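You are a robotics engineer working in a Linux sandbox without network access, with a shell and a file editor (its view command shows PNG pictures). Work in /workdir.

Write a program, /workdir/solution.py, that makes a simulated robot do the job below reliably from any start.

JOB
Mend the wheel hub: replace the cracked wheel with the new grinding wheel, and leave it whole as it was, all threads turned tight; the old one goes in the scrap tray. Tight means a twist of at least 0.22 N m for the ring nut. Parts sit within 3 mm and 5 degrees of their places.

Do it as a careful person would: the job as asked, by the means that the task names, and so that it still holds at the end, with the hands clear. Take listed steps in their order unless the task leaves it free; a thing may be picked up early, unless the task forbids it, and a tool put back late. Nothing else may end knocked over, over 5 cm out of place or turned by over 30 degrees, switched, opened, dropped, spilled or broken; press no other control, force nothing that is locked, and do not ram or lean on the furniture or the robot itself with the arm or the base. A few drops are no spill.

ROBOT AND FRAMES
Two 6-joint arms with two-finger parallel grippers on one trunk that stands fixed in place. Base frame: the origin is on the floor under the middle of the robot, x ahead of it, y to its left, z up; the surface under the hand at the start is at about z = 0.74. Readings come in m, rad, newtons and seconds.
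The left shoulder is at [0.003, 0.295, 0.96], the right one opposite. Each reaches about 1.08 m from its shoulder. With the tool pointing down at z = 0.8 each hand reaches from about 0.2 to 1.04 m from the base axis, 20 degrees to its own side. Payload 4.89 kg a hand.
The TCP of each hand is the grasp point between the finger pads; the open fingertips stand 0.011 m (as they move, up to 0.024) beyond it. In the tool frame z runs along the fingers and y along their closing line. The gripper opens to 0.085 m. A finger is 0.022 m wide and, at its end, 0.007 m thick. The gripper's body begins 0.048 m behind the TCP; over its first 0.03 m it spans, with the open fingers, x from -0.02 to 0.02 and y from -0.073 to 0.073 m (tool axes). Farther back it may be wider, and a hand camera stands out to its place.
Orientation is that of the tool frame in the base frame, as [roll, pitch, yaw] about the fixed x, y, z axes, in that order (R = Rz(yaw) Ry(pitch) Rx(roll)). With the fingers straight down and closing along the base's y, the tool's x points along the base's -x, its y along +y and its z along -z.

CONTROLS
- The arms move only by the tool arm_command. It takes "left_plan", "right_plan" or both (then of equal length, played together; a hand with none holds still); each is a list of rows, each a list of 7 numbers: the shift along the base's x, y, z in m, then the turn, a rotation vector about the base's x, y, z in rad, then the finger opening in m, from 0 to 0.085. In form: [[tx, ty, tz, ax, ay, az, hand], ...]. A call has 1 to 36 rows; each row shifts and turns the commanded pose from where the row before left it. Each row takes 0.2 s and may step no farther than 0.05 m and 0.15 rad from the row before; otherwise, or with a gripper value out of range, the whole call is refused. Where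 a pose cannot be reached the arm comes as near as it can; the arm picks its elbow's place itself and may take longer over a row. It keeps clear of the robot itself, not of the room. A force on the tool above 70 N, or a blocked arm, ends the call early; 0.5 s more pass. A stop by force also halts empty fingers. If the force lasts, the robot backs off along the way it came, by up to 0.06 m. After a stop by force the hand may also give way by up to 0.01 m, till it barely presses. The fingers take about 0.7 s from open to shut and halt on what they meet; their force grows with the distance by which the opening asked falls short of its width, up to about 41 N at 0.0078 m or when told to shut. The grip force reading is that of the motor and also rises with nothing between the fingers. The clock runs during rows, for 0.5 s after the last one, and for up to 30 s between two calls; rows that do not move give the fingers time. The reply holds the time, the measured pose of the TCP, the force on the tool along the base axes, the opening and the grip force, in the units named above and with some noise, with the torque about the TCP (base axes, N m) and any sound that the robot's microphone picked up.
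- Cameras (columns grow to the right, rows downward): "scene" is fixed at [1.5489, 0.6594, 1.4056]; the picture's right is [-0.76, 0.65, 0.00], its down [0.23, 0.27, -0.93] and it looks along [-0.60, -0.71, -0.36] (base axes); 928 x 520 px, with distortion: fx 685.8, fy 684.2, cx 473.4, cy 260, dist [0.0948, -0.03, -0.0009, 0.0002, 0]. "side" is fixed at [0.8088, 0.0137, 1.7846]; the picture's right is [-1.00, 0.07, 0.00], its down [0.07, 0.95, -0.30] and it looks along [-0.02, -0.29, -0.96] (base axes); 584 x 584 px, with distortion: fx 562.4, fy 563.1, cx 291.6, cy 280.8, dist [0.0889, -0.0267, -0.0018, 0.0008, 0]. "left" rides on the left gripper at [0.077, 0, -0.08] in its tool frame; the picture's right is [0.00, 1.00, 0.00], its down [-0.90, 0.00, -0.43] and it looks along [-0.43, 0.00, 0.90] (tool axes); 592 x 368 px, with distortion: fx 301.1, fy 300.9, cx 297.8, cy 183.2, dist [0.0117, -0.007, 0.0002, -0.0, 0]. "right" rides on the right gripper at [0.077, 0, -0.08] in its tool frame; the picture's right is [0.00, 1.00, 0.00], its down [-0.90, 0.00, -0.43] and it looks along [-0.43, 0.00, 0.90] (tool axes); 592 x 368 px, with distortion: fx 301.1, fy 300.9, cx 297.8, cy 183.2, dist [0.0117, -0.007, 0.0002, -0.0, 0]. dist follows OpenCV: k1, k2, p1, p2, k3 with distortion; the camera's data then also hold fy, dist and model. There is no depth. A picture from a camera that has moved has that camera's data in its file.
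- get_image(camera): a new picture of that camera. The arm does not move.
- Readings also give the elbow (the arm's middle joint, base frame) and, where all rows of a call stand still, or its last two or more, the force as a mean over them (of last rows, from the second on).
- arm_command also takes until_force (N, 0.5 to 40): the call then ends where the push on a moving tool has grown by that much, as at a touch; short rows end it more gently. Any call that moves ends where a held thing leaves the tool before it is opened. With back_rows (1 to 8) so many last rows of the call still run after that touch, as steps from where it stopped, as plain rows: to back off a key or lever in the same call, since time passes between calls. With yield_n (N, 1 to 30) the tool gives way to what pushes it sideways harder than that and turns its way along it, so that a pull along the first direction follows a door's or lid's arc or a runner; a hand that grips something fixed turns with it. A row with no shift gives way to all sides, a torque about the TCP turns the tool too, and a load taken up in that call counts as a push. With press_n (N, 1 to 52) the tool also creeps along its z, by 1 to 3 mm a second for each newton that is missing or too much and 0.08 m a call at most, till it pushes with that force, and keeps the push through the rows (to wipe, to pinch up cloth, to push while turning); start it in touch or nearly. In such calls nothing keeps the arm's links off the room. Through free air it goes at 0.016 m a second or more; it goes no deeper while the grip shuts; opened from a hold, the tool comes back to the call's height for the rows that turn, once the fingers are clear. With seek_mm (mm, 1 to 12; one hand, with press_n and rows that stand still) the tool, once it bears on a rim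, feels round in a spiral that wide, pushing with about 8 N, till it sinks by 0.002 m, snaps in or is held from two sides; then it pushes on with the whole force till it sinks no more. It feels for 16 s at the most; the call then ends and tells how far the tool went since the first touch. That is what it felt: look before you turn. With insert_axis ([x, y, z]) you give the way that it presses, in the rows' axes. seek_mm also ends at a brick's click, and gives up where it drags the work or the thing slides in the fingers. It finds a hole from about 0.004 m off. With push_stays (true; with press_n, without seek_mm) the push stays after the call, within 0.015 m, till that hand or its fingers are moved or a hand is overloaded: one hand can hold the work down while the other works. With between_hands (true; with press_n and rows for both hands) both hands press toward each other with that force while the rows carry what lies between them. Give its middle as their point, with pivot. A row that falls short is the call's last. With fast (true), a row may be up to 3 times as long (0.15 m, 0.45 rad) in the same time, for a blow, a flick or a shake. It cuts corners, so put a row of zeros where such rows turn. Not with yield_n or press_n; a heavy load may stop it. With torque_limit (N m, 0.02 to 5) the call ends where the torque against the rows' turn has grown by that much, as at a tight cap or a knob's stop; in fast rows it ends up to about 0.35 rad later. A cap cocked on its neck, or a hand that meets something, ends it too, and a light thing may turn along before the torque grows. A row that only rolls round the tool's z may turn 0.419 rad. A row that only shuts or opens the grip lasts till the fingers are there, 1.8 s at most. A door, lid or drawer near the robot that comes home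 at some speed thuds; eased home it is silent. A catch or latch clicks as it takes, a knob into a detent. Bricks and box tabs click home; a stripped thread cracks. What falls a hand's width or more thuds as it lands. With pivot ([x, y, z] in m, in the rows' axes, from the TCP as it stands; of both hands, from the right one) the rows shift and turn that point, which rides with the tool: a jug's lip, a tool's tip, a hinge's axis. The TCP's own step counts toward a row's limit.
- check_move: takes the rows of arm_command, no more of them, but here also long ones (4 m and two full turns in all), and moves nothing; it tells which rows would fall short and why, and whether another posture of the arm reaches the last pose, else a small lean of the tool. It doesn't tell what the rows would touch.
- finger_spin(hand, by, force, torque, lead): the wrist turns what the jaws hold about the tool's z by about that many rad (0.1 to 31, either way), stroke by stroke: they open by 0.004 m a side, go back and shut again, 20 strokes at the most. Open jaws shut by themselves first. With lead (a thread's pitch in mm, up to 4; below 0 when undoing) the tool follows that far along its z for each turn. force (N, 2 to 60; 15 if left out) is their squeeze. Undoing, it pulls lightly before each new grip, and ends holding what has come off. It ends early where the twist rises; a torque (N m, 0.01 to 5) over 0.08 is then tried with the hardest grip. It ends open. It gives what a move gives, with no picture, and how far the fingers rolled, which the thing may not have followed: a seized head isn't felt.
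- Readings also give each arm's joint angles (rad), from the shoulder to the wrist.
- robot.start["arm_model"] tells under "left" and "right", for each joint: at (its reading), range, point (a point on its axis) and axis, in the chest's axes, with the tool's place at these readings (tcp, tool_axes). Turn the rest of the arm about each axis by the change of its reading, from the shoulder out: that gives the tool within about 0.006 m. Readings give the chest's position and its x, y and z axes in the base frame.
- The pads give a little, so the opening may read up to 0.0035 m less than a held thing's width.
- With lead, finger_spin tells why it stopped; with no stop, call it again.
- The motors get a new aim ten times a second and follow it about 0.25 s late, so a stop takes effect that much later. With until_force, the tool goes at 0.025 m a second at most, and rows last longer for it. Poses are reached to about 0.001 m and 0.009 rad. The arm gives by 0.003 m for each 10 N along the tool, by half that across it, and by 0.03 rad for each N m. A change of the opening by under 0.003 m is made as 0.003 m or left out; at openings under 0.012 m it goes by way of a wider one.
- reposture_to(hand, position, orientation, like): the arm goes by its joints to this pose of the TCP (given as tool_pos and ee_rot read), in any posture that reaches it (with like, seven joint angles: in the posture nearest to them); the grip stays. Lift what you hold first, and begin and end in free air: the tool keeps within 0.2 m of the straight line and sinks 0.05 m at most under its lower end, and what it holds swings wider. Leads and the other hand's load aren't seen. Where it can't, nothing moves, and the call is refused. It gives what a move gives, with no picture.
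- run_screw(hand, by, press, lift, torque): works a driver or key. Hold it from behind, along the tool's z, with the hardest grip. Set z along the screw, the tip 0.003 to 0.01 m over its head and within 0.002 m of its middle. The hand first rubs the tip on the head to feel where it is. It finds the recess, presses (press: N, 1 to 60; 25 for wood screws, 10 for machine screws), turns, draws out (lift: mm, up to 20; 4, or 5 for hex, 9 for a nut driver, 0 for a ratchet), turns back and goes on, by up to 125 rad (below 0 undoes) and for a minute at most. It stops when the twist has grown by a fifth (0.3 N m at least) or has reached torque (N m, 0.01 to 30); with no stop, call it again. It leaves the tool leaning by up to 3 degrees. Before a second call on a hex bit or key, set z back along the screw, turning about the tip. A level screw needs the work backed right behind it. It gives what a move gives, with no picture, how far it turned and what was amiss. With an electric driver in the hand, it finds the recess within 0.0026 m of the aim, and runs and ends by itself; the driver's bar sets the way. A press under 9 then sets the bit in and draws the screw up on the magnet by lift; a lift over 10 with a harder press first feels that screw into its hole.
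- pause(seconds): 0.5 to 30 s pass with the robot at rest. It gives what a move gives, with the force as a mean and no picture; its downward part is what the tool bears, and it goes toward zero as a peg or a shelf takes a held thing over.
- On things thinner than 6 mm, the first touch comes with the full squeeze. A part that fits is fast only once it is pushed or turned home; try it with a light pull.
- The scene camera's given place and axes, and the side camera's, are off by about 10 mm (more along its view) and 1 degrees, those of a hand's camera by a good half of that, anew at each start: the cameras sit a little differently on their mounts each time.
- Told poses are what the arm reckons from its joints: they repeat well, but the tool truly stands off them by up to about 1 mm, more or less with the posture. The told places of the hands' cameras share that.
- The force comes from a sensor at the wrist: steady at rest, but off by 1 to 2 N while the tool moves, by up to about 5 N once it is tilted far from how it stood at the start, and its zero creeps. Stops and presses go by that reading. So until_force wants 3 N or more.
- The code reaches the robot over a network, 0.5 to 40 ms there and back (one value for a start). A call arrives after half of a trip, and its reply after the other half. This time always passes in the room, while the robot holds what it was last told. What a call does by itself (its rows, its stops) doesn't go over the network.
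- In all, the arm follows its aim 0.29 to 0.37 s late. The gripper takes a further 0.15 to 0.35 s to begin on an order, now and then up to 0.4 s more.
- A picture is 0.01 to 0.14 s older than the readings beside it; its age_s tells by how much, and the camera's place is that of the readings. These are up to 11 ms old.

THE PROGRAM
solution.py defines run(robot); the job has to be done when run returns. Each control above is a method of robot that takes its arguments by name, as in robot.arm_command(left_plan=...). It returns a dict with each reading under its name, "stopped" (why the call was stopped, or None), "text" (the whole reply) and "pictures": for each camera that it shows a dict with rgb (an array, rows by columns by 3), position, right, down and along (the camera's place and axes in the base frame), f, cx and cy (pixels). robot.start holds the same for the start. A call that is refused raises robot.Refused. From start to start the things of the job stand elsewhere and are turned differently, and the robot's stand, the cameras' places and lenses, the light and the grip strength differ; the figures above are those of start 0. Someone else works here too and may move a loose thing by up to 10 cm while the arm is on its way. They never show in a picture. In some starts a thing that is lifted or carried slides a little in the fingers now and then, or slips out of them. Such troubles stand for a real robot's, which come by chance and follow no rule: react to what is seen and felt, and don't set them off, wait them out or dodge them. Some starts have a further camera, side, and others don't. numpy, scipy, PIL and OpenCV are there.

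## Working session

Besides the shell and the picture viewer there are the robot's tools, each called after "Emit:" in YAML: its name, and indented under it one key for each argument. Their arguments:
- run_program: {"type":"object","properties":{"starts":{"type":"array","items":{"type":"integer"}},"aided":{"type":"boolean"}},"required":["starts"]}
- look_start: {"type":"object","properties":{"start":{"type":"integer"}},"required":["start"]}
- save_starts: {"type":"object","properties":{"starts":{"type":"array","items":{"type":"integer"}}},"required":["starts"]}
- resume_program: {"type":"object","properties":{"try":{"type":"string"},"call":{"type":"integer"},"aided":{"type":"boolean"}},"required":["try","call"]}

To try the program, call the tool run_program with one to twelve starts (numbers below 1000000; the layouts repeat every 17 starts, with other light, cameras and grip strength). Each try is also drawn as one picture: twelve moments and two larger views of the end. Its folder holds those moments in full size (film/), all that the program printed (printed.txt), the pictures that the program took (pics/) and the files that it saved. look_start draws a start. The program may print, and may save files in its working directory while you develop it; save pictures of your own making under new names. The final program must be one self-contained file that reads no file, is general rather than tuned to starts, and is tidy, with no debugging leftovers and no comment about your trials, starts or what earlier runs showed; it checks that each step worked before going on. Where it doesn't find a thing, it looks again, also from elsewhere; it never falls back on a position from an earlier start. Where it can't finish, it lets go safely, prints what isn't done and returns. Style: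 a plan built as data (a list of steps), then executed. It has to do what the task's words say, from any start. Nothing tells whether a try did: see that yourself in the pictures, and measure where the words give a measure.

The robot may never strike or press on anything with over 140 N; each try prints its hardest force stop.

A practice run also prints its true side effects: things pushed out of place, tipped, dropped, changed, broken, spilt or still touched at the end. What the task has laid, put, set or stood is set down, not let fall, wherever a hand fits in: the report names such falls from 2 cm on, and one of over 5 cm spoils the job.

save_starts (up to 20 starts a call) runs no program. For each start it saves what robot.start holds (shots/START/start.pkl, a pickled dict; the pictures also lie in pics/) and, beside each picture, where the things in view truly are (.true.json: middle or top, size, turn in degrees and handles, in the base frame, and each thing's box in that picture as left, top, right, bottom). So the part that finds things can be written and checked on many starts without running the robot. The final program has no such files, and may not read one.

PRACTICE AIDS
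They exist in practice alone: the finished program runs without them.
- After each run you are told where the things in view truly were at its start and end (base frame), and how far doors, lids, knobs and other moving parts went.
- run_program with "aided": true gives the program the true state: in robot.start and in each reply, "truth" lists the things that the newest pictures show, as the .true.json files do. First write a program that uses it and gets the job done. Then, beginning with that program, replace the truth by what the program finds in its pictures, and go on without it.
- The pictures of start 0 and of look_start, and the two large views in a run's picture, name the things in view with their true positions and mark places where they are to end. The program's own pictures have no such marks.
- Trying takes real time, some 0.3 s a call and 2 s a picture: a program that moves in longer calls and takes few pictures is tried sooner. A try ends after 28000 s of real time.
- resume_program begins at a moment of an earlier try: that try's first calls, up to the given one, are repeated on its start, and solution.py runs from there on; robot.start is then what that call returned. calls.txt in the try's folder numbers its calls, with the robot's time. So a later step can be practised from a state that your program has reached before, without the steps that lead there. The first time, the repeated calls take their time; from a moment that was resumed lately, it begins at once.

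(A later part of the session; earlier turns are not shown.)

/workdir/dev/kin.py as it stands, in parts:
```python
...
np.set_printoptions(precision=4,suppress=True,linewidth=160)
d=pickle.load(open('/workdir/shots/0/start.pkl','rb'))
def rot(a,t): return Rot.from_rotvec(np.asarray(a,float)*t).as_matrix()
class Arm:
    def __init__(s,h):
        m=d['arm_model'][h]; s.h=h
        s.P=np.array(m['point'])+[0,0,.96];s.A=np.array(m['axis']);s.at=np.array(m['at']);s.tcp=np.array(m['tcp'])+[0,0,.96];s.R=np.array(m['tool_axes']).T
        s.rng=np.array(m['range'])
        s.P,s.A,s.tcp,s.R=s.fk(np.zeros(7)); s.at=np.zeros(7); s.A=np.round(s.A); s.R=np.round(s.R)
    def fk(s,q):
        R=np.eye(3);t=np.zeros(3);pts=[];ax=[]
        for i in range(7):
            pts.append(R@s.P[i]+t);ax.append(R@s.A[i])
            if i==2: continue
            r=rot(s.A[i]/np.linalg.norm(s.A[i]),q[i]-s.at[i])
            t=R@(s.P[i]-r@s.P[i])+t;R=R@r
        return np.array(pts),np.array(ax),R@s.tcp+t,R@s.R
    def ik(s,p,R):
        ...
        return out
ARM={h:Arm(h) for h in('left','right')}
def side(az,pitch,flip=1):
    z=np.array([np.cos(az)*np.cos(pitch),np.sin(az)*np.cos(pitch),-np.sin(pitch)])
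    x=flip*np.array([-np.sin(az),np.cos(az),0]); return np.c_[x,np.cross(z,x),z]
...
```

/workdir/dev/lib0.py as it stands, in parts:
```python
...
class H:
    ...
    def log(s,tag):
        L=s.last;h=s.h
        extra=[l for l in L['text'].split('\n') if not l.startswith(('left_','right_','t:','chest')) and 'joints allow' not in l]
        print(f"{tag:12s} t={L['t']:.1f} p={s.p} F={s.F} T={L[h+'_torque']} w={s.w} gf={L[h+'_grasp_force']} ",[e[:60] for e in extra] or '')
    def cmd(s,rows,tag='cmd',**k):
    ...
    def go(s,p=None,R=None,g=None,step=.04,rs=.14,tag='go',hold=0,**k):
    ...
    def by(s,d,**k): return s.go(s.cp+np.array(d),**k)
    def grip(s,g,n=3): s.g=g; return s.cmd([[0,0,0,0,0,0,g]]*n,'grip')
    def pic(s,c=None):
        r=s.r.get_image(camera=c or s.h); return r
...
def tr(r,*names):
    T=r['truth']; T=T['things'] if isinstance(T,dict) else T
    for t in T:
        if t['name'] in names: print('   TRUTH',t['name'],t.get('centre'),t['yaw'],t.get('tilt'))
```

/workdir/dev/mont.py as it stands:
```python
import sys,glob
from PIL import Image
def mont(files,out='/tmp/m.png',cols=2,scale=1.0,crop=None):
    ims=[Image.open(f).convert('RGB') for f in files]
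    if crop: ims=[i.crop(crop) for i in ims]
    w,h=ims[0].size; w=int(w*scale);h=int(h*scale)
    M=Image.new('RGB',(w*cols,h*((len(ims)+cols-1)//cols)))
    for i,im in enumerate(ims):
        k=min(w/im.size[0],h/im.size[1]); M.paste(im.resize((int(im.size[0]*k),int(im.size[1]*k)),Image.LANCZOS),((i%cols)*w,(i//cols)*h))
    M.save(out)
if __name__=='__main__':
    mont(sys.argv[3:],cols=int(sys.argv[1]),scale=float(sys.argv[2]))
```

View /tmp/m.png

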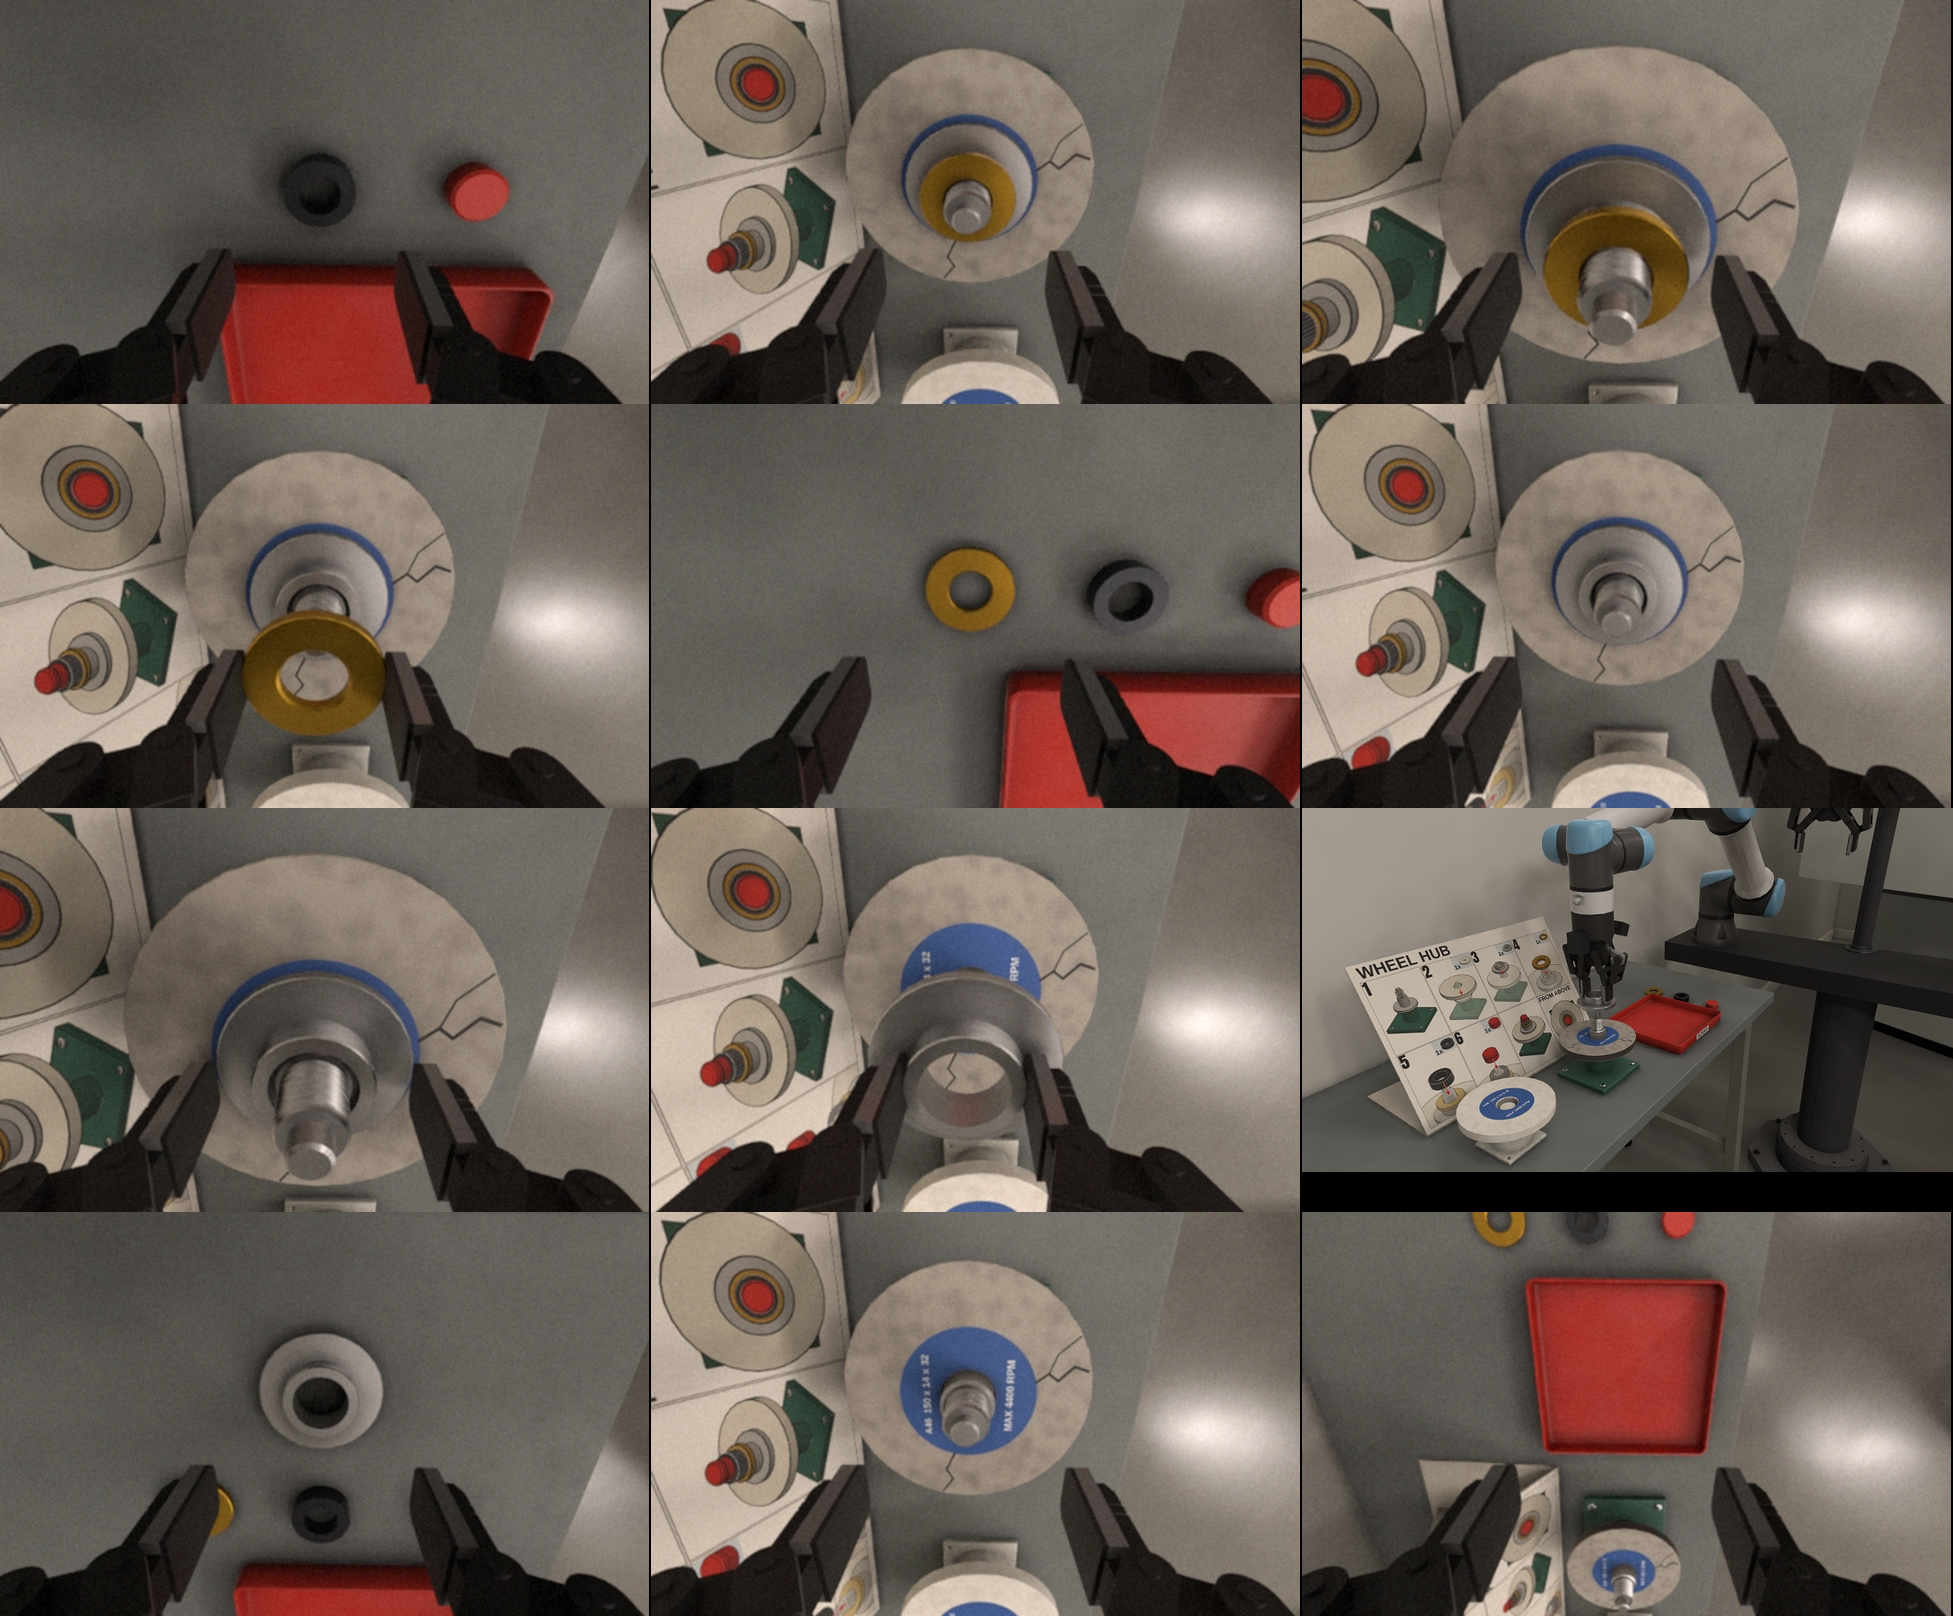

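```bash
cd /workdir/dev; cat > plan0.py <<'E'
from kin import *
def tip(w): return 0.011+np.sqrt(.0575**2-(w/2-.0055)**2)-.044
def seg(a,b,r,n): return [np.r_[a+(b-a)*t,r] for t in np.linspace(0,1,n)]
def spheres(arm,q,w):
    P,A,t,R=arm.fk(q); z=R[:,2]; wc=t-.242*z
    n=(P[5]-P[4])/.127; e=(wc-P[5])/.1
    S=seg(P[3],P[4],.042,14)+seg(P[4]-.02*n,P[5],.042,6)+seg(P[5]-.01*e,wc+.01*e,.042,5)+seg(wc-.02*z,t-.10*z,.041,9)
    S+=[np.r_[t+R@[.077,0,-.085],.028],np.r_[t+R@[-.045,0,-.095],.025]]
    k=w/.085
    for sx in(-1,1):
      for sy in(-1,1):
        kn=np.array([sx*.013,sy*(.057+.006*k),-.064-.022*k]); fo=np.array([sx*.013,sy*(.026+w/2),tip(w)-.051])
        for u in np.linspace(0,1,4): S.append(np.r_[t+R@(kn+(fo-kn)*u),.007])
    return np.array(S)
def box(p,c,h):
    d=np.abs(p-c)-h; return np.linalg.norm(np.maximum(d,0),axis=1)+np.minimum(d.max(1),0)
def cyl(p,c,r,z0,z1):
    d=np.c_[np.hypot(p[:,0]-c[0],p[:,1]-c[1])-r,np.abs(p[:,2]-(z0+z1)/2)-(z1-z0)/2]; return np.linalg.norm(np.maximum(d,0),axis=1)+np.minimum(d.max(1),0)
def clear(S,hub,yaw):
    p=(S[:,:3]-np.r_[hub,0])@rot([0,0,1],yaw); r=S[:,3]
    D=dict(table=p[:,2]-.74,tray=box(p,[-.25,0,.7525],[.105,.105,.0125]),spindle=cyl(p,(0,0),.012,.74,.878),seat=cyl(p,(0,0),.0375,.80,.81),plate=box(p,[0,0,.745],[.06,.06,.006]),
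      ped=cyl(p,(.24,.01),.035,.74,.80),leaf=np.where(p[:,2]<1.05,(p[:,1]+.11+(p[:,2]-.74)*.7)/1.22,1))
    m={k:(v-r).min() for k,v in D.items()}; k=min(m,key=m.get); return m[k],k
def sol(arm,p,R):
    for q in arm.ik(p,R):
        P,_,t,_=arm.fk(q)
        if P[5][2]>(t-.242*R[:,2])[2]: return q
if __name__=='__main__':
  for h,hub,yaw in [('right',(.85,-.29),0),('right',(.85,-.19),0),('right',(.8,-.34),0),('right',(.8,-.24),0),('left',(.806,.255),np.pi/4),('left',(.771,.29),np.pi/4)]:
    arm=ARM[h]; hub=np.array(hub); Y=rot([0,0,1],yaw)
    print('==',h,hub)
    for name,c,pits in (('old',np.r_[hub,.817],(0,)),('new',np.r_[hub,.807]+Y@[.24,.01,0],(3,6,9))):
      for pit in pits:
        out=[]
        for az in range(-90,1,5):
            a=np.radians(az)+yaw; u=np.array([np.cos(a),np.sin(a),0]); best=(1,'');ok=True
            for back,dp,up in ((0,0,0),(.017,4 if name=='old' else 0,0.002),(.035,8 if name=='old' else 0,0.004),(0,0,.08 if name=='old' else .03)):
                R=side(a,np.radians(pit+dp)); p=c-(.072+back)*u+[0,0,up]
                q=sol(arm,p,R)
                if q is None: ok=False;break
                best=min(best,clear(spheres(arm,q,.03),hub,yaw))
                if back==0 and up==0: q0=q
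            if ok and best[0]>0: out.append(f"{az}:{best[0]*1e3:.0f}{best[1][:2]}(e{q0[3]:.2f},w{q0[5]:.1f})")
        print(name,pit,' '.join(out[::max(1,len(out)//5)]))
E
python3 plan0.py
```

```text
== right [ 0.85 -0.29]
old 0 -55:11ta(e1.03,w-2.9) -50:11ta(e1.16,w-2.8) -45:11ta(e1.28,w-2.7) -40:2tr(e1.38,w-2.6)
new 3 -30:1sp(e0.24,w-2.3)
new 6 -25:6se(e0.45,w-2.2)
new 9 -25:8se(e0.36,w-2.2)
== right [ 0.85 -0.19]
old 0 -50:11ta(e0.86,w-2.9) -45:11ta(e1.01,w-2.8) -40:2tr(e1.14,w-2.7)
new 3 
new 6 
new 9 
== right [ 0.8  -0.34]
old 0 -85:11ta(e0.36,w2.9) -55:11ta(e1.34,w-2.9) -50:11ta(e1.44,w-2.8) -45:11ta(e1.54,w-2.7) -40:2tr(e1.64,w-2.5)
new 3 -40:5ta(e0.48,w-2.5) -35:5ta(e0.69,w-2.4) -30:1sp(e0.84,w-2.2) -25:0sp(e0.96,w-2.1)
new 6 -40:9ta(e0.39,w-2.5) -35:9ta(e0.64,w-2.4) -30:9ta(e0.80,w-2.2) -25:6se(e0.92,w-2.1)
new 9 -40:13ta(e0.26,w-2.5) -35:13ta(e0.57,w-2.3) -30:13ta(e0.75,w-2.2) -25:8se(e0.88,w-2.1)
== right [ 0.8  -0.24]
old 0 -75:11ta(e0.31,w2.9) -50:11ta(e1.21,w-2.9) -45:11ta(e1.33,w-2.8) -40:2tr(e1.44,w-2.7)
new 3 -35:5ta(e0.25,w-2.5) -30:4sp(e0.55,w-2.4)
new 6 -30:9ta(e0.48,w-2.4) -25:6se(e0.68,w-2.3)
new 9 -30:13ta(e0.39,w-2.4) -25:8se(e0.63,w-2.3)
== left [0.806 0.255]
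old 0 -90:11ta(e1.79,w-0.4) -80:11ta(e1.91,w-0.7) -70:11ta(e1.99,w-0.9) -60:11ta(e2.03,w-1.2) -50:11ta(e2.02,w-1.5) -40:2tr(e1.96,w-1.8)
new 3 -90:5ta(e0.91,w-0.3) -80:5ta(e1.18,w-0.5) -70:5ta(e1.36,w-0.7) -60:5ta(e1.47,w-0.9) -50:5ta(e1.53,w-1.2) -40:5ta(e1.54,w-1.5) -30:5ta(e1.49,w-1.7)
new 6 -90:9ta(e0.81,w-0.3) -80:9ta(e1.13,w-0.5) -70:9ta(e1.33,w-0.7) -60:9ta(e1.45,w-0.9) -50:9ta(e1.51,w-1.2) -40:9ta(e1.52,w-1.5) -30:9ta(e1.47,w-1.7)
new 9 -90:13ta(e0.72,w-0.3) -80:13ta(e1.08,w-0.5) -70:13ta(e1.29,w-0.7) -60:13ta(e1.42,w-0.9) -50:13ta(e1.49,w-1.2) -40:13ta(e1.49,w-1.5) -30:13ta(e1.44,w-1.7)
== left [0.771 0.29 ]
old 0 -90:11ta(e1.88,w-0.3) -80:11ta(e2.01,w-0.6) -70:11ta(e2.10,w-0.8) -60:11ta(e2.15,w-1.1) -50:11ta(e2.15,w-1.4) -40:2tr(e2.10,w-1.7)
new 3 -90:5ta(e0.99,w-0.2) -80:5ta(e1.27,w-0.4) -70:5ta(e1.45,w-0.6) -60:5ta(e1.57,w-0.9) -50:5ta(e1.64,w-1.1) -40:5ta(e1.66,w-1.4) -30:5ta(e1.62,w-1.7)
new 6 -90:9ta(e0.88,w-0.2) -80:9ta(e1.22,w-0.4) -70:9ta(e1.42,w-0.6) -60:9ta(e1.55,w-0.9) -50:9ta(e1.62,w-1.1) -40:9ta(e1.64,w-1.4) -30:9ta(e1.61,w-1.7)
new 9 -90:13ta(e0.78,w-0.3) -80:13ta(e1.17,w-0.4) -70:13ta(e1.38,w-0.6) -60:13ta(e1.52,w-0.9) -50:13ta(e1.60,w-1.1) -40:13ta(e1.62,w-1.4) -30:13ta(e1.58,w-1.7)
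```

```bash
cd /workdir/dev; cat > plan1.py <<'E'
from plan0 import *
for h,hub,yaw in [('right',(.85,-.19),0),('right',(.85,-.24),0),('right',(.85,-.29),0)]:
  arm=ARM[h]; hub=np.array(hub); Y=rot([0,0,1],yaw); c=np.r_[hub,.807]+Y@[.24,.01,0]
  for dep in (.068,.075,.082):
    out=[]
    for pit,w in ((4,.03),(6,.03),(8,.035),(10,.04),(12,.045),(15,.055)):
        res=[]
        for az in np.arange(-34,-8,1.):
            a=np.radians(az)+yaw; u=np.array([np.cos(a),np.sin(a),0]); best=(1,'');ok=True
            th=np.radians(pit)
            # lower pad passes 3 mm under the rim
            rise=-.007-.003+w/2/np.cos(th)-(.075-dep)*np.tan(th)
            R=side(a,th)
            for back,up,ww in ((0,0,w),(.017,0,w),(.035,0,w),(0,.02,.014)):
                p=c-dep*u+[0,0,rise+up]-back*R[:,2]
                q=sol(arm,p,R)
                if q is None or q[3]<.2: ok=False;break
                best=min(best,clear(spheres(arm,q,ww),hub,yaw))
                if back==0 and up==0: q0=q
            if ok: res.append((best[0],f"p{pit} az{az:.0f}:{best[0]*1e3:.0f}{best[1][:2]}(e{q0[3]:.2f})"))
        if res: out.append(max(res)[1])
    print(hub,dep,' | '.join(out))
E
python3 plan1.py
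```

```text
[ 0.85 -0.19] 0.068 p4 az-19:-9se(e0.26) | p6 az-18:-7se(e0.25) | p8 az-17:-2se(e0.23) | p10 az-16:4se(e0.21) | p12 az-14:5sp(e0.25) | p15 az-12:5sp(e0.22)
[ 0.85 -0.19] 0.075 p4 az-20:-9se(e0.28) | p6 az-19:-7se(e0.27) | p8 az-18:-1se(e0.26) | p10 az-17:5sp(e0.24) | p12 az-16:3sp(e0.21) | p15 az-13:-1sp(e0.27)
[ 0.85 -0.19] 0.082 p4 az-21:-7se(e0.29) | p6 az-20:-6se(e0.28) | p8 az-19:-0se(e0.28) | p10 az-18:5sp(e0.26) | p12 az-17:2sp(e0.24) | p15 az-15:-3sp(e0.23)
[ 0.85 -0.24] 0.068 p4 az-24:4se(e0.27) | p6 az-23:3se(e0.26) | p8 az-22:5se(e0.25) | p10 az-21:9se(e0.23) | p12 az-19:13se(e0.28) | p15 az-17:11sp(e0.27)
[ 0.85 -0.24] 0.075 p4 az-25:6se(e0.28) | p6 az-24:5se(e0.27) | p8 az-23:7se(e0.27) | p10 az-22:10se(e0.25) | p12 az-21:15se(e0.23) | p15 az-19:11sp(e0.22)
[ 0.85 -0.24] 0.082 p4 az-26:9se(e0.28) | p6 az-25:7se(e0.28) | p8 az-24:9se(e0.27) | p10 az-23:12se(e0.26) | p12 az-22:17se(e0.25) | p15 az-20:12sp(e0.25)
[ 0.85 -0.29] 0.068 p4 az-29:8sp(e0.23) | p6 az-27:13ta(e0.30) | p8 az-27:17se(e0.21) | p10 az-25:17se(e0.28) | p12 az-24:20se(e0.26) | p15 az-22:23sp(e0.25)
[ 0.85 -0.29] 0.075 p4 az-30:11sp(e0.23) | p6 az-27:14ta(e0.37) | p8 az-28:19ta(e0.22) | p10 az-27:22se(e0.21) | p12 az-25:22se(e0.28) | p15 az-23:23sp(e0.28)
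[ 0.85 -0.29] 0.082 p4 az-30:12ta(e0.31) | p6 az-28:14ta(e0.38) | p8 az-28:20ta(e0.31) | p10 az-28:24se(e0.21) | p12 az-26:24se(e0.28) | p15 az-24:25sp(e0.29)
```

```bash
cd /workdir/dev; tail -1 ../runs/008_start13/calls.txt; python3 - <<'E'
k=open('kin.py').read().split("ARM={")[0].replace("d=pickle.load(open('/workdir/shots/0/start.pkl','rb'))","d=%r"%({'arm_model':__import__('pickle').load(open('/workdir/shots/0/start.pkl','rb'))['arm_model']},))
k+="ARM={h:Arm(h) for h in('left','right')}\n"
k+="def sol"+open('plan0.py').read().split("def sol")[1].split("if __name__")[0]
open('lib1.py','w').write(k)
E
cat > e5.py <<'E'
def run(robot):
    a=H(robot,'right'); arm=ARM['right']
    hub=np.array([.85,-.29,0]); az=np.radians(-49); u=np.array([np.cos(az),np.sin(az),0])
    a.grip(.03,1)
    R=side(az,np.radians(10)); p=hub-.11*u+[0,0,.97]
    q=sol(arm,p,R); print(q)
    a.last=robot.reposture_to(hand='right',position=list(p),orientation=list(Rot.from_matrix(R).as_euler('xyz')),like=list(q)); a.log('repost'); print(a.q); a.cp=p;a.cR=R
    a.pic('scene')
    a.go(hub-.11*u+[0,0,.85]); 
    a.go(hub-.11*u+[0,0,.822],side(az,np.radians(7)),until_force=6,step=.005); a.pic(); a.pic('scene')
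    a.go(hub-.07*u+[0,0,.817],side(az,0),until_force=6,step=.005); a.pic(); a.pic('scene'); print(a.q)
    a.grip(0,1); a.go(hold=3)
    a.by([0,0,.02],until_force=15,step=.004); a.go(hold=3); tr(a.pic('scene'),'cracked wheel')
    a.by([0,0,.06],until_force=8,step=.005); a.go(hold=3); tr(a.pic('scene'),'cracked wheel'); a.pic(); print(a.last['right_ee_rot'])
E
cat lib0.py lib1.py e5.py > ../solution.py
```

```text
149 339.7 s get_image
```

Emit:
resume_program:
  try: "runs/008_start13"
  call: 147
  aided: true

```text
start 13: the program crashed; ended at 341 s after 2 calls; force stops 0; side effects: none; picture: runs/009_start13/film.png
truly, at the start (base frame, m): grinding wheel middle [1.09, -0.28, 0.807], turned -180.0 degrees; outer flange middle [0.85, -0.29, 0.834], turned -180.0 degrees; thrust washer middle [0.85, -0.29, 0.847], turned -180.0 degrees; ring nut middle [0.85, -0.29, 0.857], turned -180.0 degrees; nose cap middle [0.85, -0.29, 0.873], turned -180.0 degrees; cracked wheel middle [0.85, -0.29, 0.817], turned -180.0 degrees; hub tray top [0.6, -0.29, 0.744], turned -180.0 degrees; scrap tray middle [0.6, -0.29, 0.752], turned -180.0 degrees
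truly, at the end (base frame, m): grinding wheel middle [1.09, -0.28, 0.807], turned -180.0 degrees; outer flange middle [0.349, -0.33, 0.75], turned -180.0 degrees; thrust washer middle [0.44, -0.419, 0.743], turned -180.0 degrees; ring nut middle [0.441, -0.329, 0.747], turned -135.0 degrees; nose cap middle [0.44, -0.239, 0.748], turned -180.0 degrees; cracked wheel middle [0.85, -0.29, 0.817], turned -180.0 degrees; hub tray top [0.6, -0.29, 0.744], turned -180.0 degrees; scrap tray middle [0.6, -0.29, 0.752], turned -180.0 degrees
grip         t=341.1 p=[ 0.5514 -0.2898  1.0496] F=[ 1.  -1.2 -0.3] T=[0.15, 0.13, 0.02] w=0.0304 gf=0.2  
[ 0.4137  0.9525  0.      0.8982 -0.2554 -2.7943 -1.0621]
Traceback (most recent call last):
  File "solution.py", line 121, in run
    a.last=robot.reposture_to(hand='right',position=list(p),orientation=list(Rot.from_matrix(R).as_euler('xyz')),like=list(q)); a.log('repost'); print(a.q); a.cp=p;a.cR=R
           ~~~~~~~~~~~~~~~~~~^^^^^^^^^^^^^^^^^^^^^^^^^^^^^^^^^^^^^^^^^^^^^^^^^^^^^^^^^^^^^^^^^^^^^^^^^^^^^^^^^^^^^^^^^^^^^^^^^
Refused: it found no way there; nothing moved
```

```bash
cd /workdir; R=$(ls -d runs/* | tail -1); python3 dev/mont.py 3 0.7 $(ls $R/pics/*.png | tail -8)
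```

```text
ls: cannot access 'runs/009_start13/pics/*.png': No such file or directory
Traceback (most recent call last):
  File "/workdir/dev/mont.py", line 12, in <module>
    mont(sys.argv[3:],cols=int(sys.argv[1]),scale=float(sys.argv[2]))
    ~~~~^^^^^^^^^^^^^^^^^^^^^^^^^^^^^^^^^^^^^^^^^^^^^^^^^^^^^^^^^^^^^
  File "/workdir/dev/mont.py", line 6, in mont
    w,h=ims[0].size; w=int(w*scale);h=int(h*scale)
        ~~~^^^
IndexError: list index out of range
```

View /tmp/m.png

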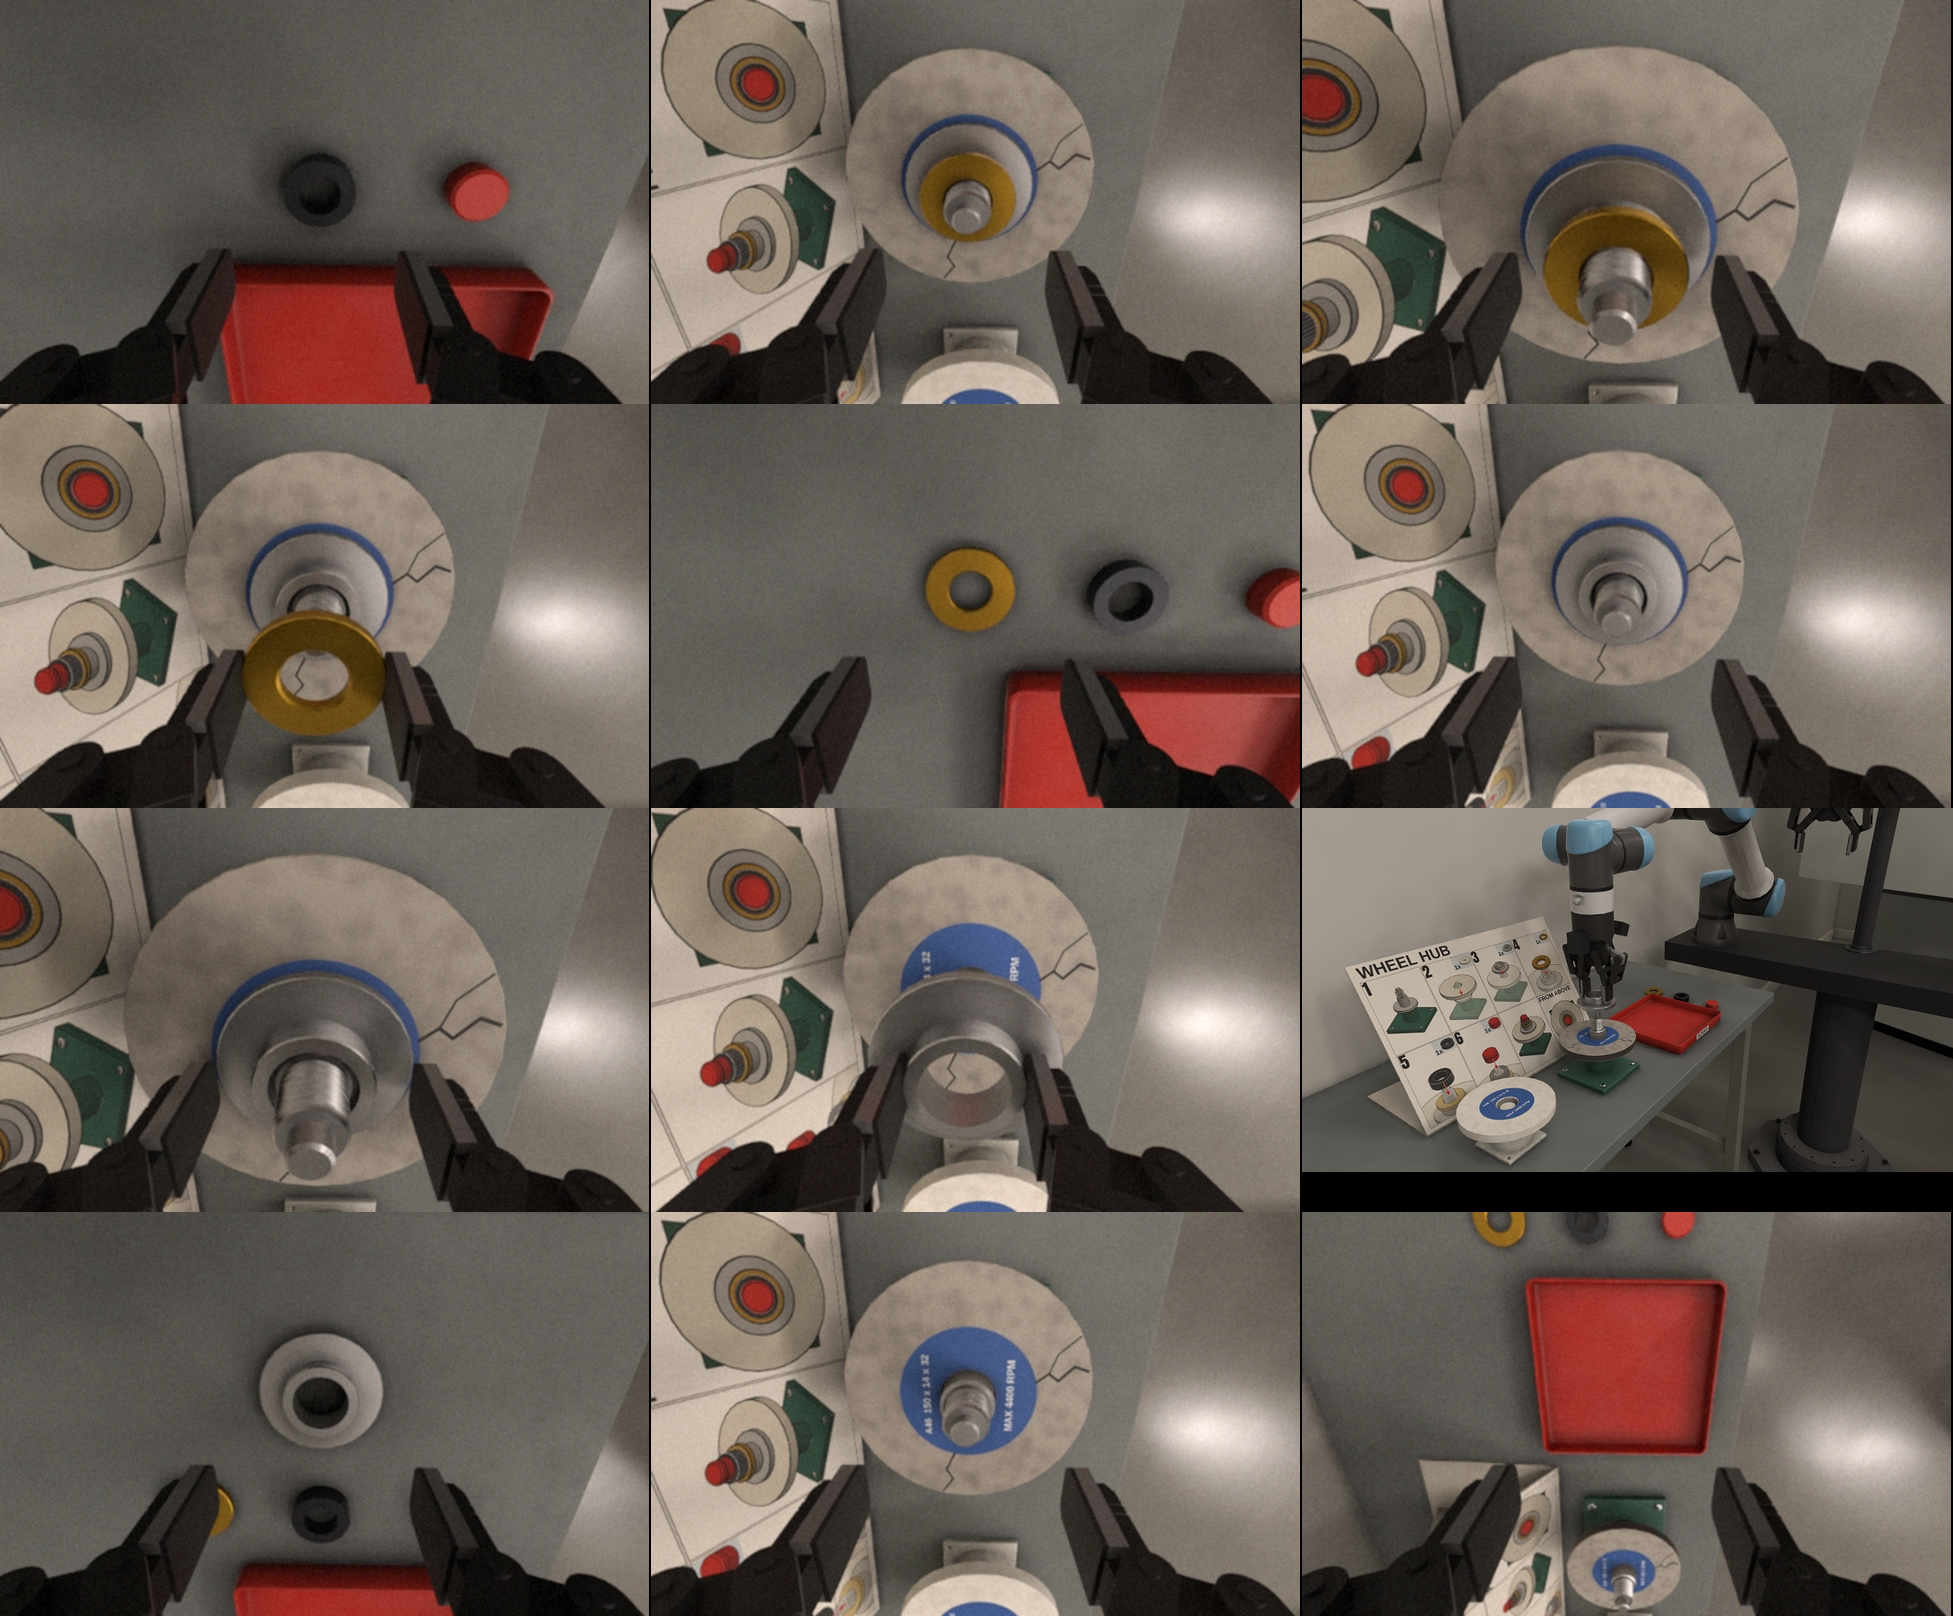

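```bash
cd /workdir/dev; python3 - <<'E'
s=open('e5.py').read()
s=s.replace("    a.grip(.03,1)\n","""    b=H(robot,'left'); b.go([.35,.5,1.2])
    a.grip(.03,1)
    def rep(p,R):
        q=sol(arm,p,R); print(q)
        try:
            a.last=robot.reposture_to(hand='right',position=list(p),orientation=list(Rot.from_matrix(R).as_euler('xyz')),like=list(q)); a.log('repost'); print(a.q); a.cp=np.array(p);a.cR=R; return True
        except robot.Refused as e: print('refused',e)
    for p,R in ((hub-.11*u+[0,0,.97],side(az,np.radians(10))),(hub+[-.1,0,1.05],side(0,.2)),(hub+[-.2,.1,1.1],side(0.6,.2))):
        if rep(p,R): break
""")
s='\n'.join(l for l in s.split('\n') if not l.startswith(("    q=sol","    a.last=robot.rep")))
s=s.replace("    a.pic('scene')\n","    a.go(p,R); print(a.q); a.pic('scene')\n",1)
open('e5.py','w').write(s)
E
cat lib0.py lib1.py e5.py > ../solution.py
```

```text
(no output)
```

Emit:
resume_program:
  try: "runs/008_start13"
  call: 147
  aided: true

```text
start 13: the program ran to its end; ended at 364 s after 22 calls; force stops 0; side effects: none; picture: runs/010_start13/film.png
truly, at the start (base frame, m): grinding wheel middle [1.09, -0.28, 0.807], turned -180.0 degrees; outer flange middle [0.85, -0.29, 0.834], turned -180.0 degrees; thrust washer middle [0.85, -0.29, 0.847], turned -180.0 degrees; ring nut middle [0.85, -0.29, 0.857], turned -180.0 degrees; nose cap middle [0.85, -0.29, 0.873], turned -180.0 degrees; cracked wheel middle [0.85, -0.29, 0.817], turned -180.0 degrees; hub tray top [0.6, -0.29, 0.744], turned -180.0 degrees; scrap tray middle [0.6, -0.29, 0.752], turned -180.0 degrees
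truly, at the end (base frame, m): grinding wheel middle [1.09, -0.28, 0.807], turned -180.0 degrees; outer flange middle [0.349, -0.33, 0.75], turned -180.0 degrees; thrust washer middle [0.44, -0.419, 0.743], turned -180.0 degrees; ring nut middle [0.441, -0.329, 0.747], turned -135.0 degrees; nose cap middle [0.44, -0.239, 0.748], turned -180.0 degrees; cracked wheel middle [0.85, -0.29, 0.817], turned -180.0 degrees; hub tray top [0.6, -0.29, 0.744], turned -180.0 degrees; scrap tray middle [0.6, -0.29, 0.752], turned -180.0 degrees; leaflet middle [0.945, -0.488, 0.873], turned 178.0 degrees
go           t=343.1 p=[0.3496 0.5004 1.1995] F=[ 0.2  0.1 -0.1] T=[0.0, -0.03, -0.01] w=0.0852 gf=0.1  
grip         t=344.5 p=[ 0.5513 -0.2899  1.0498] F=[ 1.2 -0.5 -0.3] T=[0.06, 0.17, 0.0] w=0.0304 gf=0.2  
[ 0.4137  0.9525  0.      0.8982 -0.2554 -2.7943 -1.0621]
refused it found no way there; nothing moved
[-0.0088  0.2843  0.      1.7403  0.2538 -1.5621 -1.5726]
repost       t=348.8 p=[ 0.7497 -0.2895  1.0497] F=[ 0.   1.6 -1.9] T=[0.14, -0.19, -0.14] w=0.0304 gf=0.2  
[-0.01   0.284  0.     1.742  0.255 -1.559 -1.571]
go           t=351.0 p=[ 0.7768 -0.2087  0.9721] F=[-0.7  0.9 -1.2] T=[-0.03, -0.07, 0.06] w=0.0304 gf=0.1  ['right hand out of reach, approached as far as the arm can: r']
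[ 0.408  0.922  0.     0.946 -0.215 -2.768 -1.093]
go           t=351.8 p=[ 0.7768 -0.209   0.966 ] F=[-1.   1.3 -0.6] T=[0.0, -0.04, 0.06] w=0.0304 gf=0.0  ['right hand out of reach, approached as far as the arm can: r']
go           t=352.7 p=[ 0.7768 -0.209   0.9659] F=[-1.1  1.5 -0.6] T=[0.01, -0.05, 0.07] w=0.0304 gf=0.2  ['right hand out of reach, approached as far as the arm can: r']
go           t=353.6 p=[ 0.7768 -0.209   0.966 ] F=[-1.   1.6 -0.9] T=[-0.03, -0.07, 0.04] w=0.0304 gf=0.2  ['right hand out of reach, approached as far as the arm can: r']
[ 0.408  0.927  0.     0.951 -0.201 -2.768 -1.094]
grip         t=355.0 p=[ 0.7768 -0.209   0.966 ] F=[-0.9  1.5 -0.5] T=[0.01, -0.04, 0.04] w=0.0 gf=34.0  
go           t=356.4 p=[ 0.7768 -0.209   0.966 ] F=[-0.9  1.3 -0.9] T=[-0.02, -0.07, 0.05] w=0.0 gf=33.9  
go           t=358.2 p=[ 0.7768 -0.2088  0.986 ] F=[-0.7  1.1 -1.9] T=[-0.11, -0.14, 0.02] w=0.0 gf=34.1  
go           t=359.7 p=[ 0.7768 -0.2088  0.986 ] F=[-0.8  0.9 -1.9] T=[-0.11, -0.15, 0.05] w=0.0 gf=33.9  
   TRUTH cracked wheel [0.85, -0.29, 0.817] -180.0 0
go           t=362.7 p=[ 0.7769 -0.2087  1.046 ] F=[-0.8  1.  -1.7] T=[-0.1, -0.14, 0.06] w=0.0 gf=34.1  
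go           t=364.2 p=[ 0.7769 -0.2086  1.0459] F=[-1.2  1.1 -1.8] T=[-0.11, -0.16, 0.08] w=0.0 gf=34.0  
   TRUTH cracked wheel [0.85, -0.29, 0.817] -180.0 0
[1.749, 0.002, 0.739]
```

```bash
cd /workdir; sed -i "s/\[e\[:60\] for e in extra\]/[e[:60] if e.startswith('stopped in') else e[:250] for e in extra]/" dev/lib0.py; cat runs/010_start13/calls.txt | tail -24 | head -8; cat > dev/e6.py <<'E'
def run(robot):
    a=H(robot,'right'); arm=ARM['right']
    hub=np.array([.85,-.29,0])
    for azd in (-50,-45,-40,-35,-30):
      for pit,z,dep in ((0,.817,.07),(8,.825,.11),(0,.92,.07)):
        az=np.radians(azd); u=np.array([np.cos(az),np.sin(az),0])
        R=side(az,np.radians(pit)); p=hub-dep*u+[0,0,z]
        r=robot.check_move(right_plan=[list(np.r_[p-a.p,Rot.from_matrix(R@a.R.T).as_rotvec(),.03])])
        print(azd,pit,z,sol(arm,p,R)[5].round(2),r['text'][:260])
E
cd dev; cat lib0.py lib1.py e6.py > ../solution.py
```

```text
145 337.2 s arm_command
146 337.2 s get_image
147 339.7 s arm_command
148 343.1 s arm_command
149 344.5 s arm_command
150 348.8 s reposture_to
151 351.0 s arm_command
152 351.0 s get_image
```

Emit:
resume_program:
  try: "runs/010_start13"
  call: 150
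  aided: true

```text
start 13: the program ran to its end; ended at 349 s after 15 calls; force stops 0; side effects: none; picture: runs/011_start13/film.png
truly, at the start (base frame, m): grinding wheel middle [1.09, -0.28, 0.807], turned -180.0 degrees; outer flange middle [0.85, -0.29, 0.834], turned -180.0 degrees; thrust washer middle [0.85, -0.29, 0.847], turned -180.0 degrees; ring nut middle [0.85, -0.29, 0.857], turned -180.0 degrees; nose cap middle [0.85, -0.29, 0.873], turned -180.0 degrees; cracked wheel middle [0.85, -0.29, 0.817], turned -180.0 degrees; hub tray top [0.6, -0.29, 0.744], turned -180.0 degrees; scrap tray middle [0.6, -0.29, 0.752], turned -180.0 degrees
truly, at the end (base frame, m): grinding wheel middle [1.09, -0.28, 0.807], turned -180.0 degrees; outer flange middle [0.349, -0.33, 0.75], turned -180.0 degrees; thrust washer middle [0.44, -0.419, 0.743], turned -180.0 degrees; ring nut middle [0.441, -0.329, 0.747], turned -135.0 degrees; nose cap middle [0.44, -0.239, 0.748], turned -180.0 degrees; cracked wheel middle [0.85, -0.29, 0.817], turned -180.0 degrees; hub tray top [0.6, -0.29, 0.744], turned -180.0 degrees; scrap tray middle [0.6, -0.29, 0.752], turned -180.0 degrees; leaflet middle [0.945, -0.488, 0.873], turned 178.0 degrees
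-50 0 0.817 -2.81 right hand would fall short: row 1 (row 1: the arm would meet the robot's body; short by 0.018 m and 0.07 rad; another posture of the arm reaches the last pose)
-50 8 0.825 -2.83 right hand would fall short: row 1 (row 1: the arm would meet the robot's body; short by 0.023 m and 0.087 rad; another posture of the arm reaches the last pose)
-50 0 0.92 -2.81 right hand would fall short: row 1 (row 1: the arm would meet the robot's body; short by 0.01 m and 0.07 rad; another posture of the arm reaches the last pose)
-45 0 0.817 -2.71 every row is in reach
-45 8 0.825 -2.74 every row is in reach
-45 0 0.92 -2.71 every row is in reach
-40 0 0.817 -2.6 every row is in reach
-40 8 0.825 -2.63 every row is in reach
-40 0 0.92 -2.6 every row is in reach
-35 0 0.817 -2.49 every row is in reach
-35 8 0.825 -2.52 every row is in reach
-35 0 0.92 -2.49 every row is in reach
-30 0 0.817 -2.37 every row is in reach
-30 8 0.825 -2.41 every row is in reach
-30 0 0.92 -2.37 every row is in reach
```

```bash
cd /workdir/dev; cat >> lib1.py <<'E'
def pinch(c,azd,pit,r,dz=0):
    az=np.radians(azd); u=np.array([np.cos(az),np.sin(az),0]); R=side(az,np.radians(pit))
    return np.array(c)-r*u+[0,0,dz]-.024*R[:,2],R
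E
cat > e5.py <<'E'
def run(robot):
    a=H(robot,'right'); arm=ARM['right']
    c=np.array([.85,-.29,.817]); az=-42
    a.go(*pinch(c,az,15,.085,.12)); a.go(*pinch(c,az,15,.085,.02)); a.go(*pinch(c,az,15,.085),until_force=6,step=.005); a.pic(); a.pic('scene')
    a.go(*pinch(c,az,0,.045),until_force=6,step=.005); a.pic(); a.pic('scene'); print(a.q)
    a.go(hold=3); a.grip(0,1); a.go(hold=3)
    a.by([0,0,.02],until_force=15,step=.004); a.go(hold=3); tr(a.pic('scene'),'cracked wheel')
    a.by([0,0,.06],until_force=8,step=.005); a.go(hold=3); tr(a.pic('scene'),'cracked wheel'); a.pic(); print(a.last['right_ee_rot'])
E
cat lib0.py lib1.py e5.py > ../solution.py; rm /tmp/m.png
```

```text
(no output)
```

Emit:
resume_program:
  try: "runs/010_start13"
  call: 150
  aided: true

```text
start 13: the program ran to its end; ended at 368 s after 18 calls; force stops 0; side effects: hub wheel cracked is still touched; picture: runs/012_start13/film.png
truly, at the start (base frame, m): grinding wheel middle [1.09, -0.28, 0.807], turned -180.0 degrees; outer flange middle [0.85, -0.29, 0.834], turned -180.0 degrees; thrust washer middle [0.85, -0.29, 0.847], turned -180.0 degrees; ring nut middle [0.85, -0.29, 0.857], turned -180.0 degrees; nose cap middle [0.85, -0.29, 0.873], turned -180.0 degrees; cracked wheel middle [0.85, -0.29, 0.817], turned -180.0 degrees; hub tray top [0.6, -0.29, 0.744], turned -180.0 degrees; scrap tray middle [0.6, -0.29, 0.752], turned -180.0 degrees
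truly, at the end (base frame, m): grinding wheel middle [1.09, -0.28, 0.807], turned -180.0 degrees; outer flange middle [0.349, -0.33, 0.75], turned -180.0 degrees; thrust washer middle [0.44, -0.419, 0.743], turned -180.0 degrees; ring nut middle [0.441, -0.329, 0.747], turned -135.0 degrees; nose cap middle [0.44, -0.239, 0.748], turned -180.0 degrees; cracked wheel middle [0.85, -0.29, 0.895], turned 180.0 degrees; hub tray top [0.6, -0.29, 0.744], turned -180.0 degrees; scrap tray middle [0.6, -0.29, 0.752], turned -180.0 degrees; leaflet middle [0.945, -0.488, 0.873], turned 178.0 degrees
go           t=350.6 p=[ 0.7698 -0.2171  0.9437] F=[-0.6  0.7 -0.6] T=[0.02, -0.05, 0.06] w=0.0304 gf=0.2  
go           t=351.9 p=[ 0.7697 -0.2177  0.8435] F=[-0.9  1.3 -1.2] T=[-0.06, -0.12, 0.04] w=0.0304 gf=0.1  
go           t=353.3 p=[ 0.7697 -0.2179  0.8235] F=[-0.7  1.1 -1. ] T=[-0.01, -0.1, 0.02] w=0.0304 gf=0.0  
go           t=355.6 p=[ 0.7984 -0.2438  0.8167] F=[-1.3  1.9 -1.7] T=[-0.05, -0.13, -0.01] w=0.0304 gf=0.0  
[ 0.337  1.     0.     1.337  0.754 -2.641 -1.562]
go           t=357.0 p=[ 0.7985 -0.2436  0.8167] F=[-1.2  1.7 -2. ] T=[-0.05, -0.14, 0.01] w=0.0304 gf=0.1  
grip         t=358.4 p=[ 0.7984 -0.244   0.8173] F=[-1.6  1.1  1.3] T=[-0.11, -0.08, -0.02] w=0.0139 gf=42.1  
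go           t=359.9 p=[ 0.7984 -0.244   0.8173] F=[-2.2  1.3  0.9] T=[-0.12, -0.07, 0.05] w=0.0139 gf=41.7  
go           t=361.8 p=[ 0.7983 -0.2438  0.8361] F=[-1.   2.1 -7.5] T=[0.18, 0.11, 0.08] w=0.0139 gf=42.0  
go           t=363.2 p=[ 0.7984 -0.2438  0.8363] F=[-1.2  2.2 -7. ] T=[0.21, 0.14, 0.09] w=0.0139 gf=41.8  
   TRUTH cracked wheel [0.85, -0.29, 0.835] 180.0 1
go           t=366.5 p=[ 0.7984 -0.2441  0.8961] F=[-1.   1.6 -6.9] T=[0.22, 0.13, 0.0] w=0.0139 gf=41.8  
go           t=367.9 p=[ 0.7984 -0.2441  0.896 ] F=[-1.   1.6 -6.9] T=[0.21, 0.13, -0.01] w=0.0139 gf=41.9  
   TRUTH cracked wheel [0.85, -0.29, 0.895] 180.0 1
[1.572, -0.003, 0.833]
```

```bash
cd /workdir; R=$(ls -d runs/* | tail -1); python3 dev/mont.py 3 1 $(ls $R/pics/*.png | tail -7 | sed 5d)
```

```text
(no output)
```

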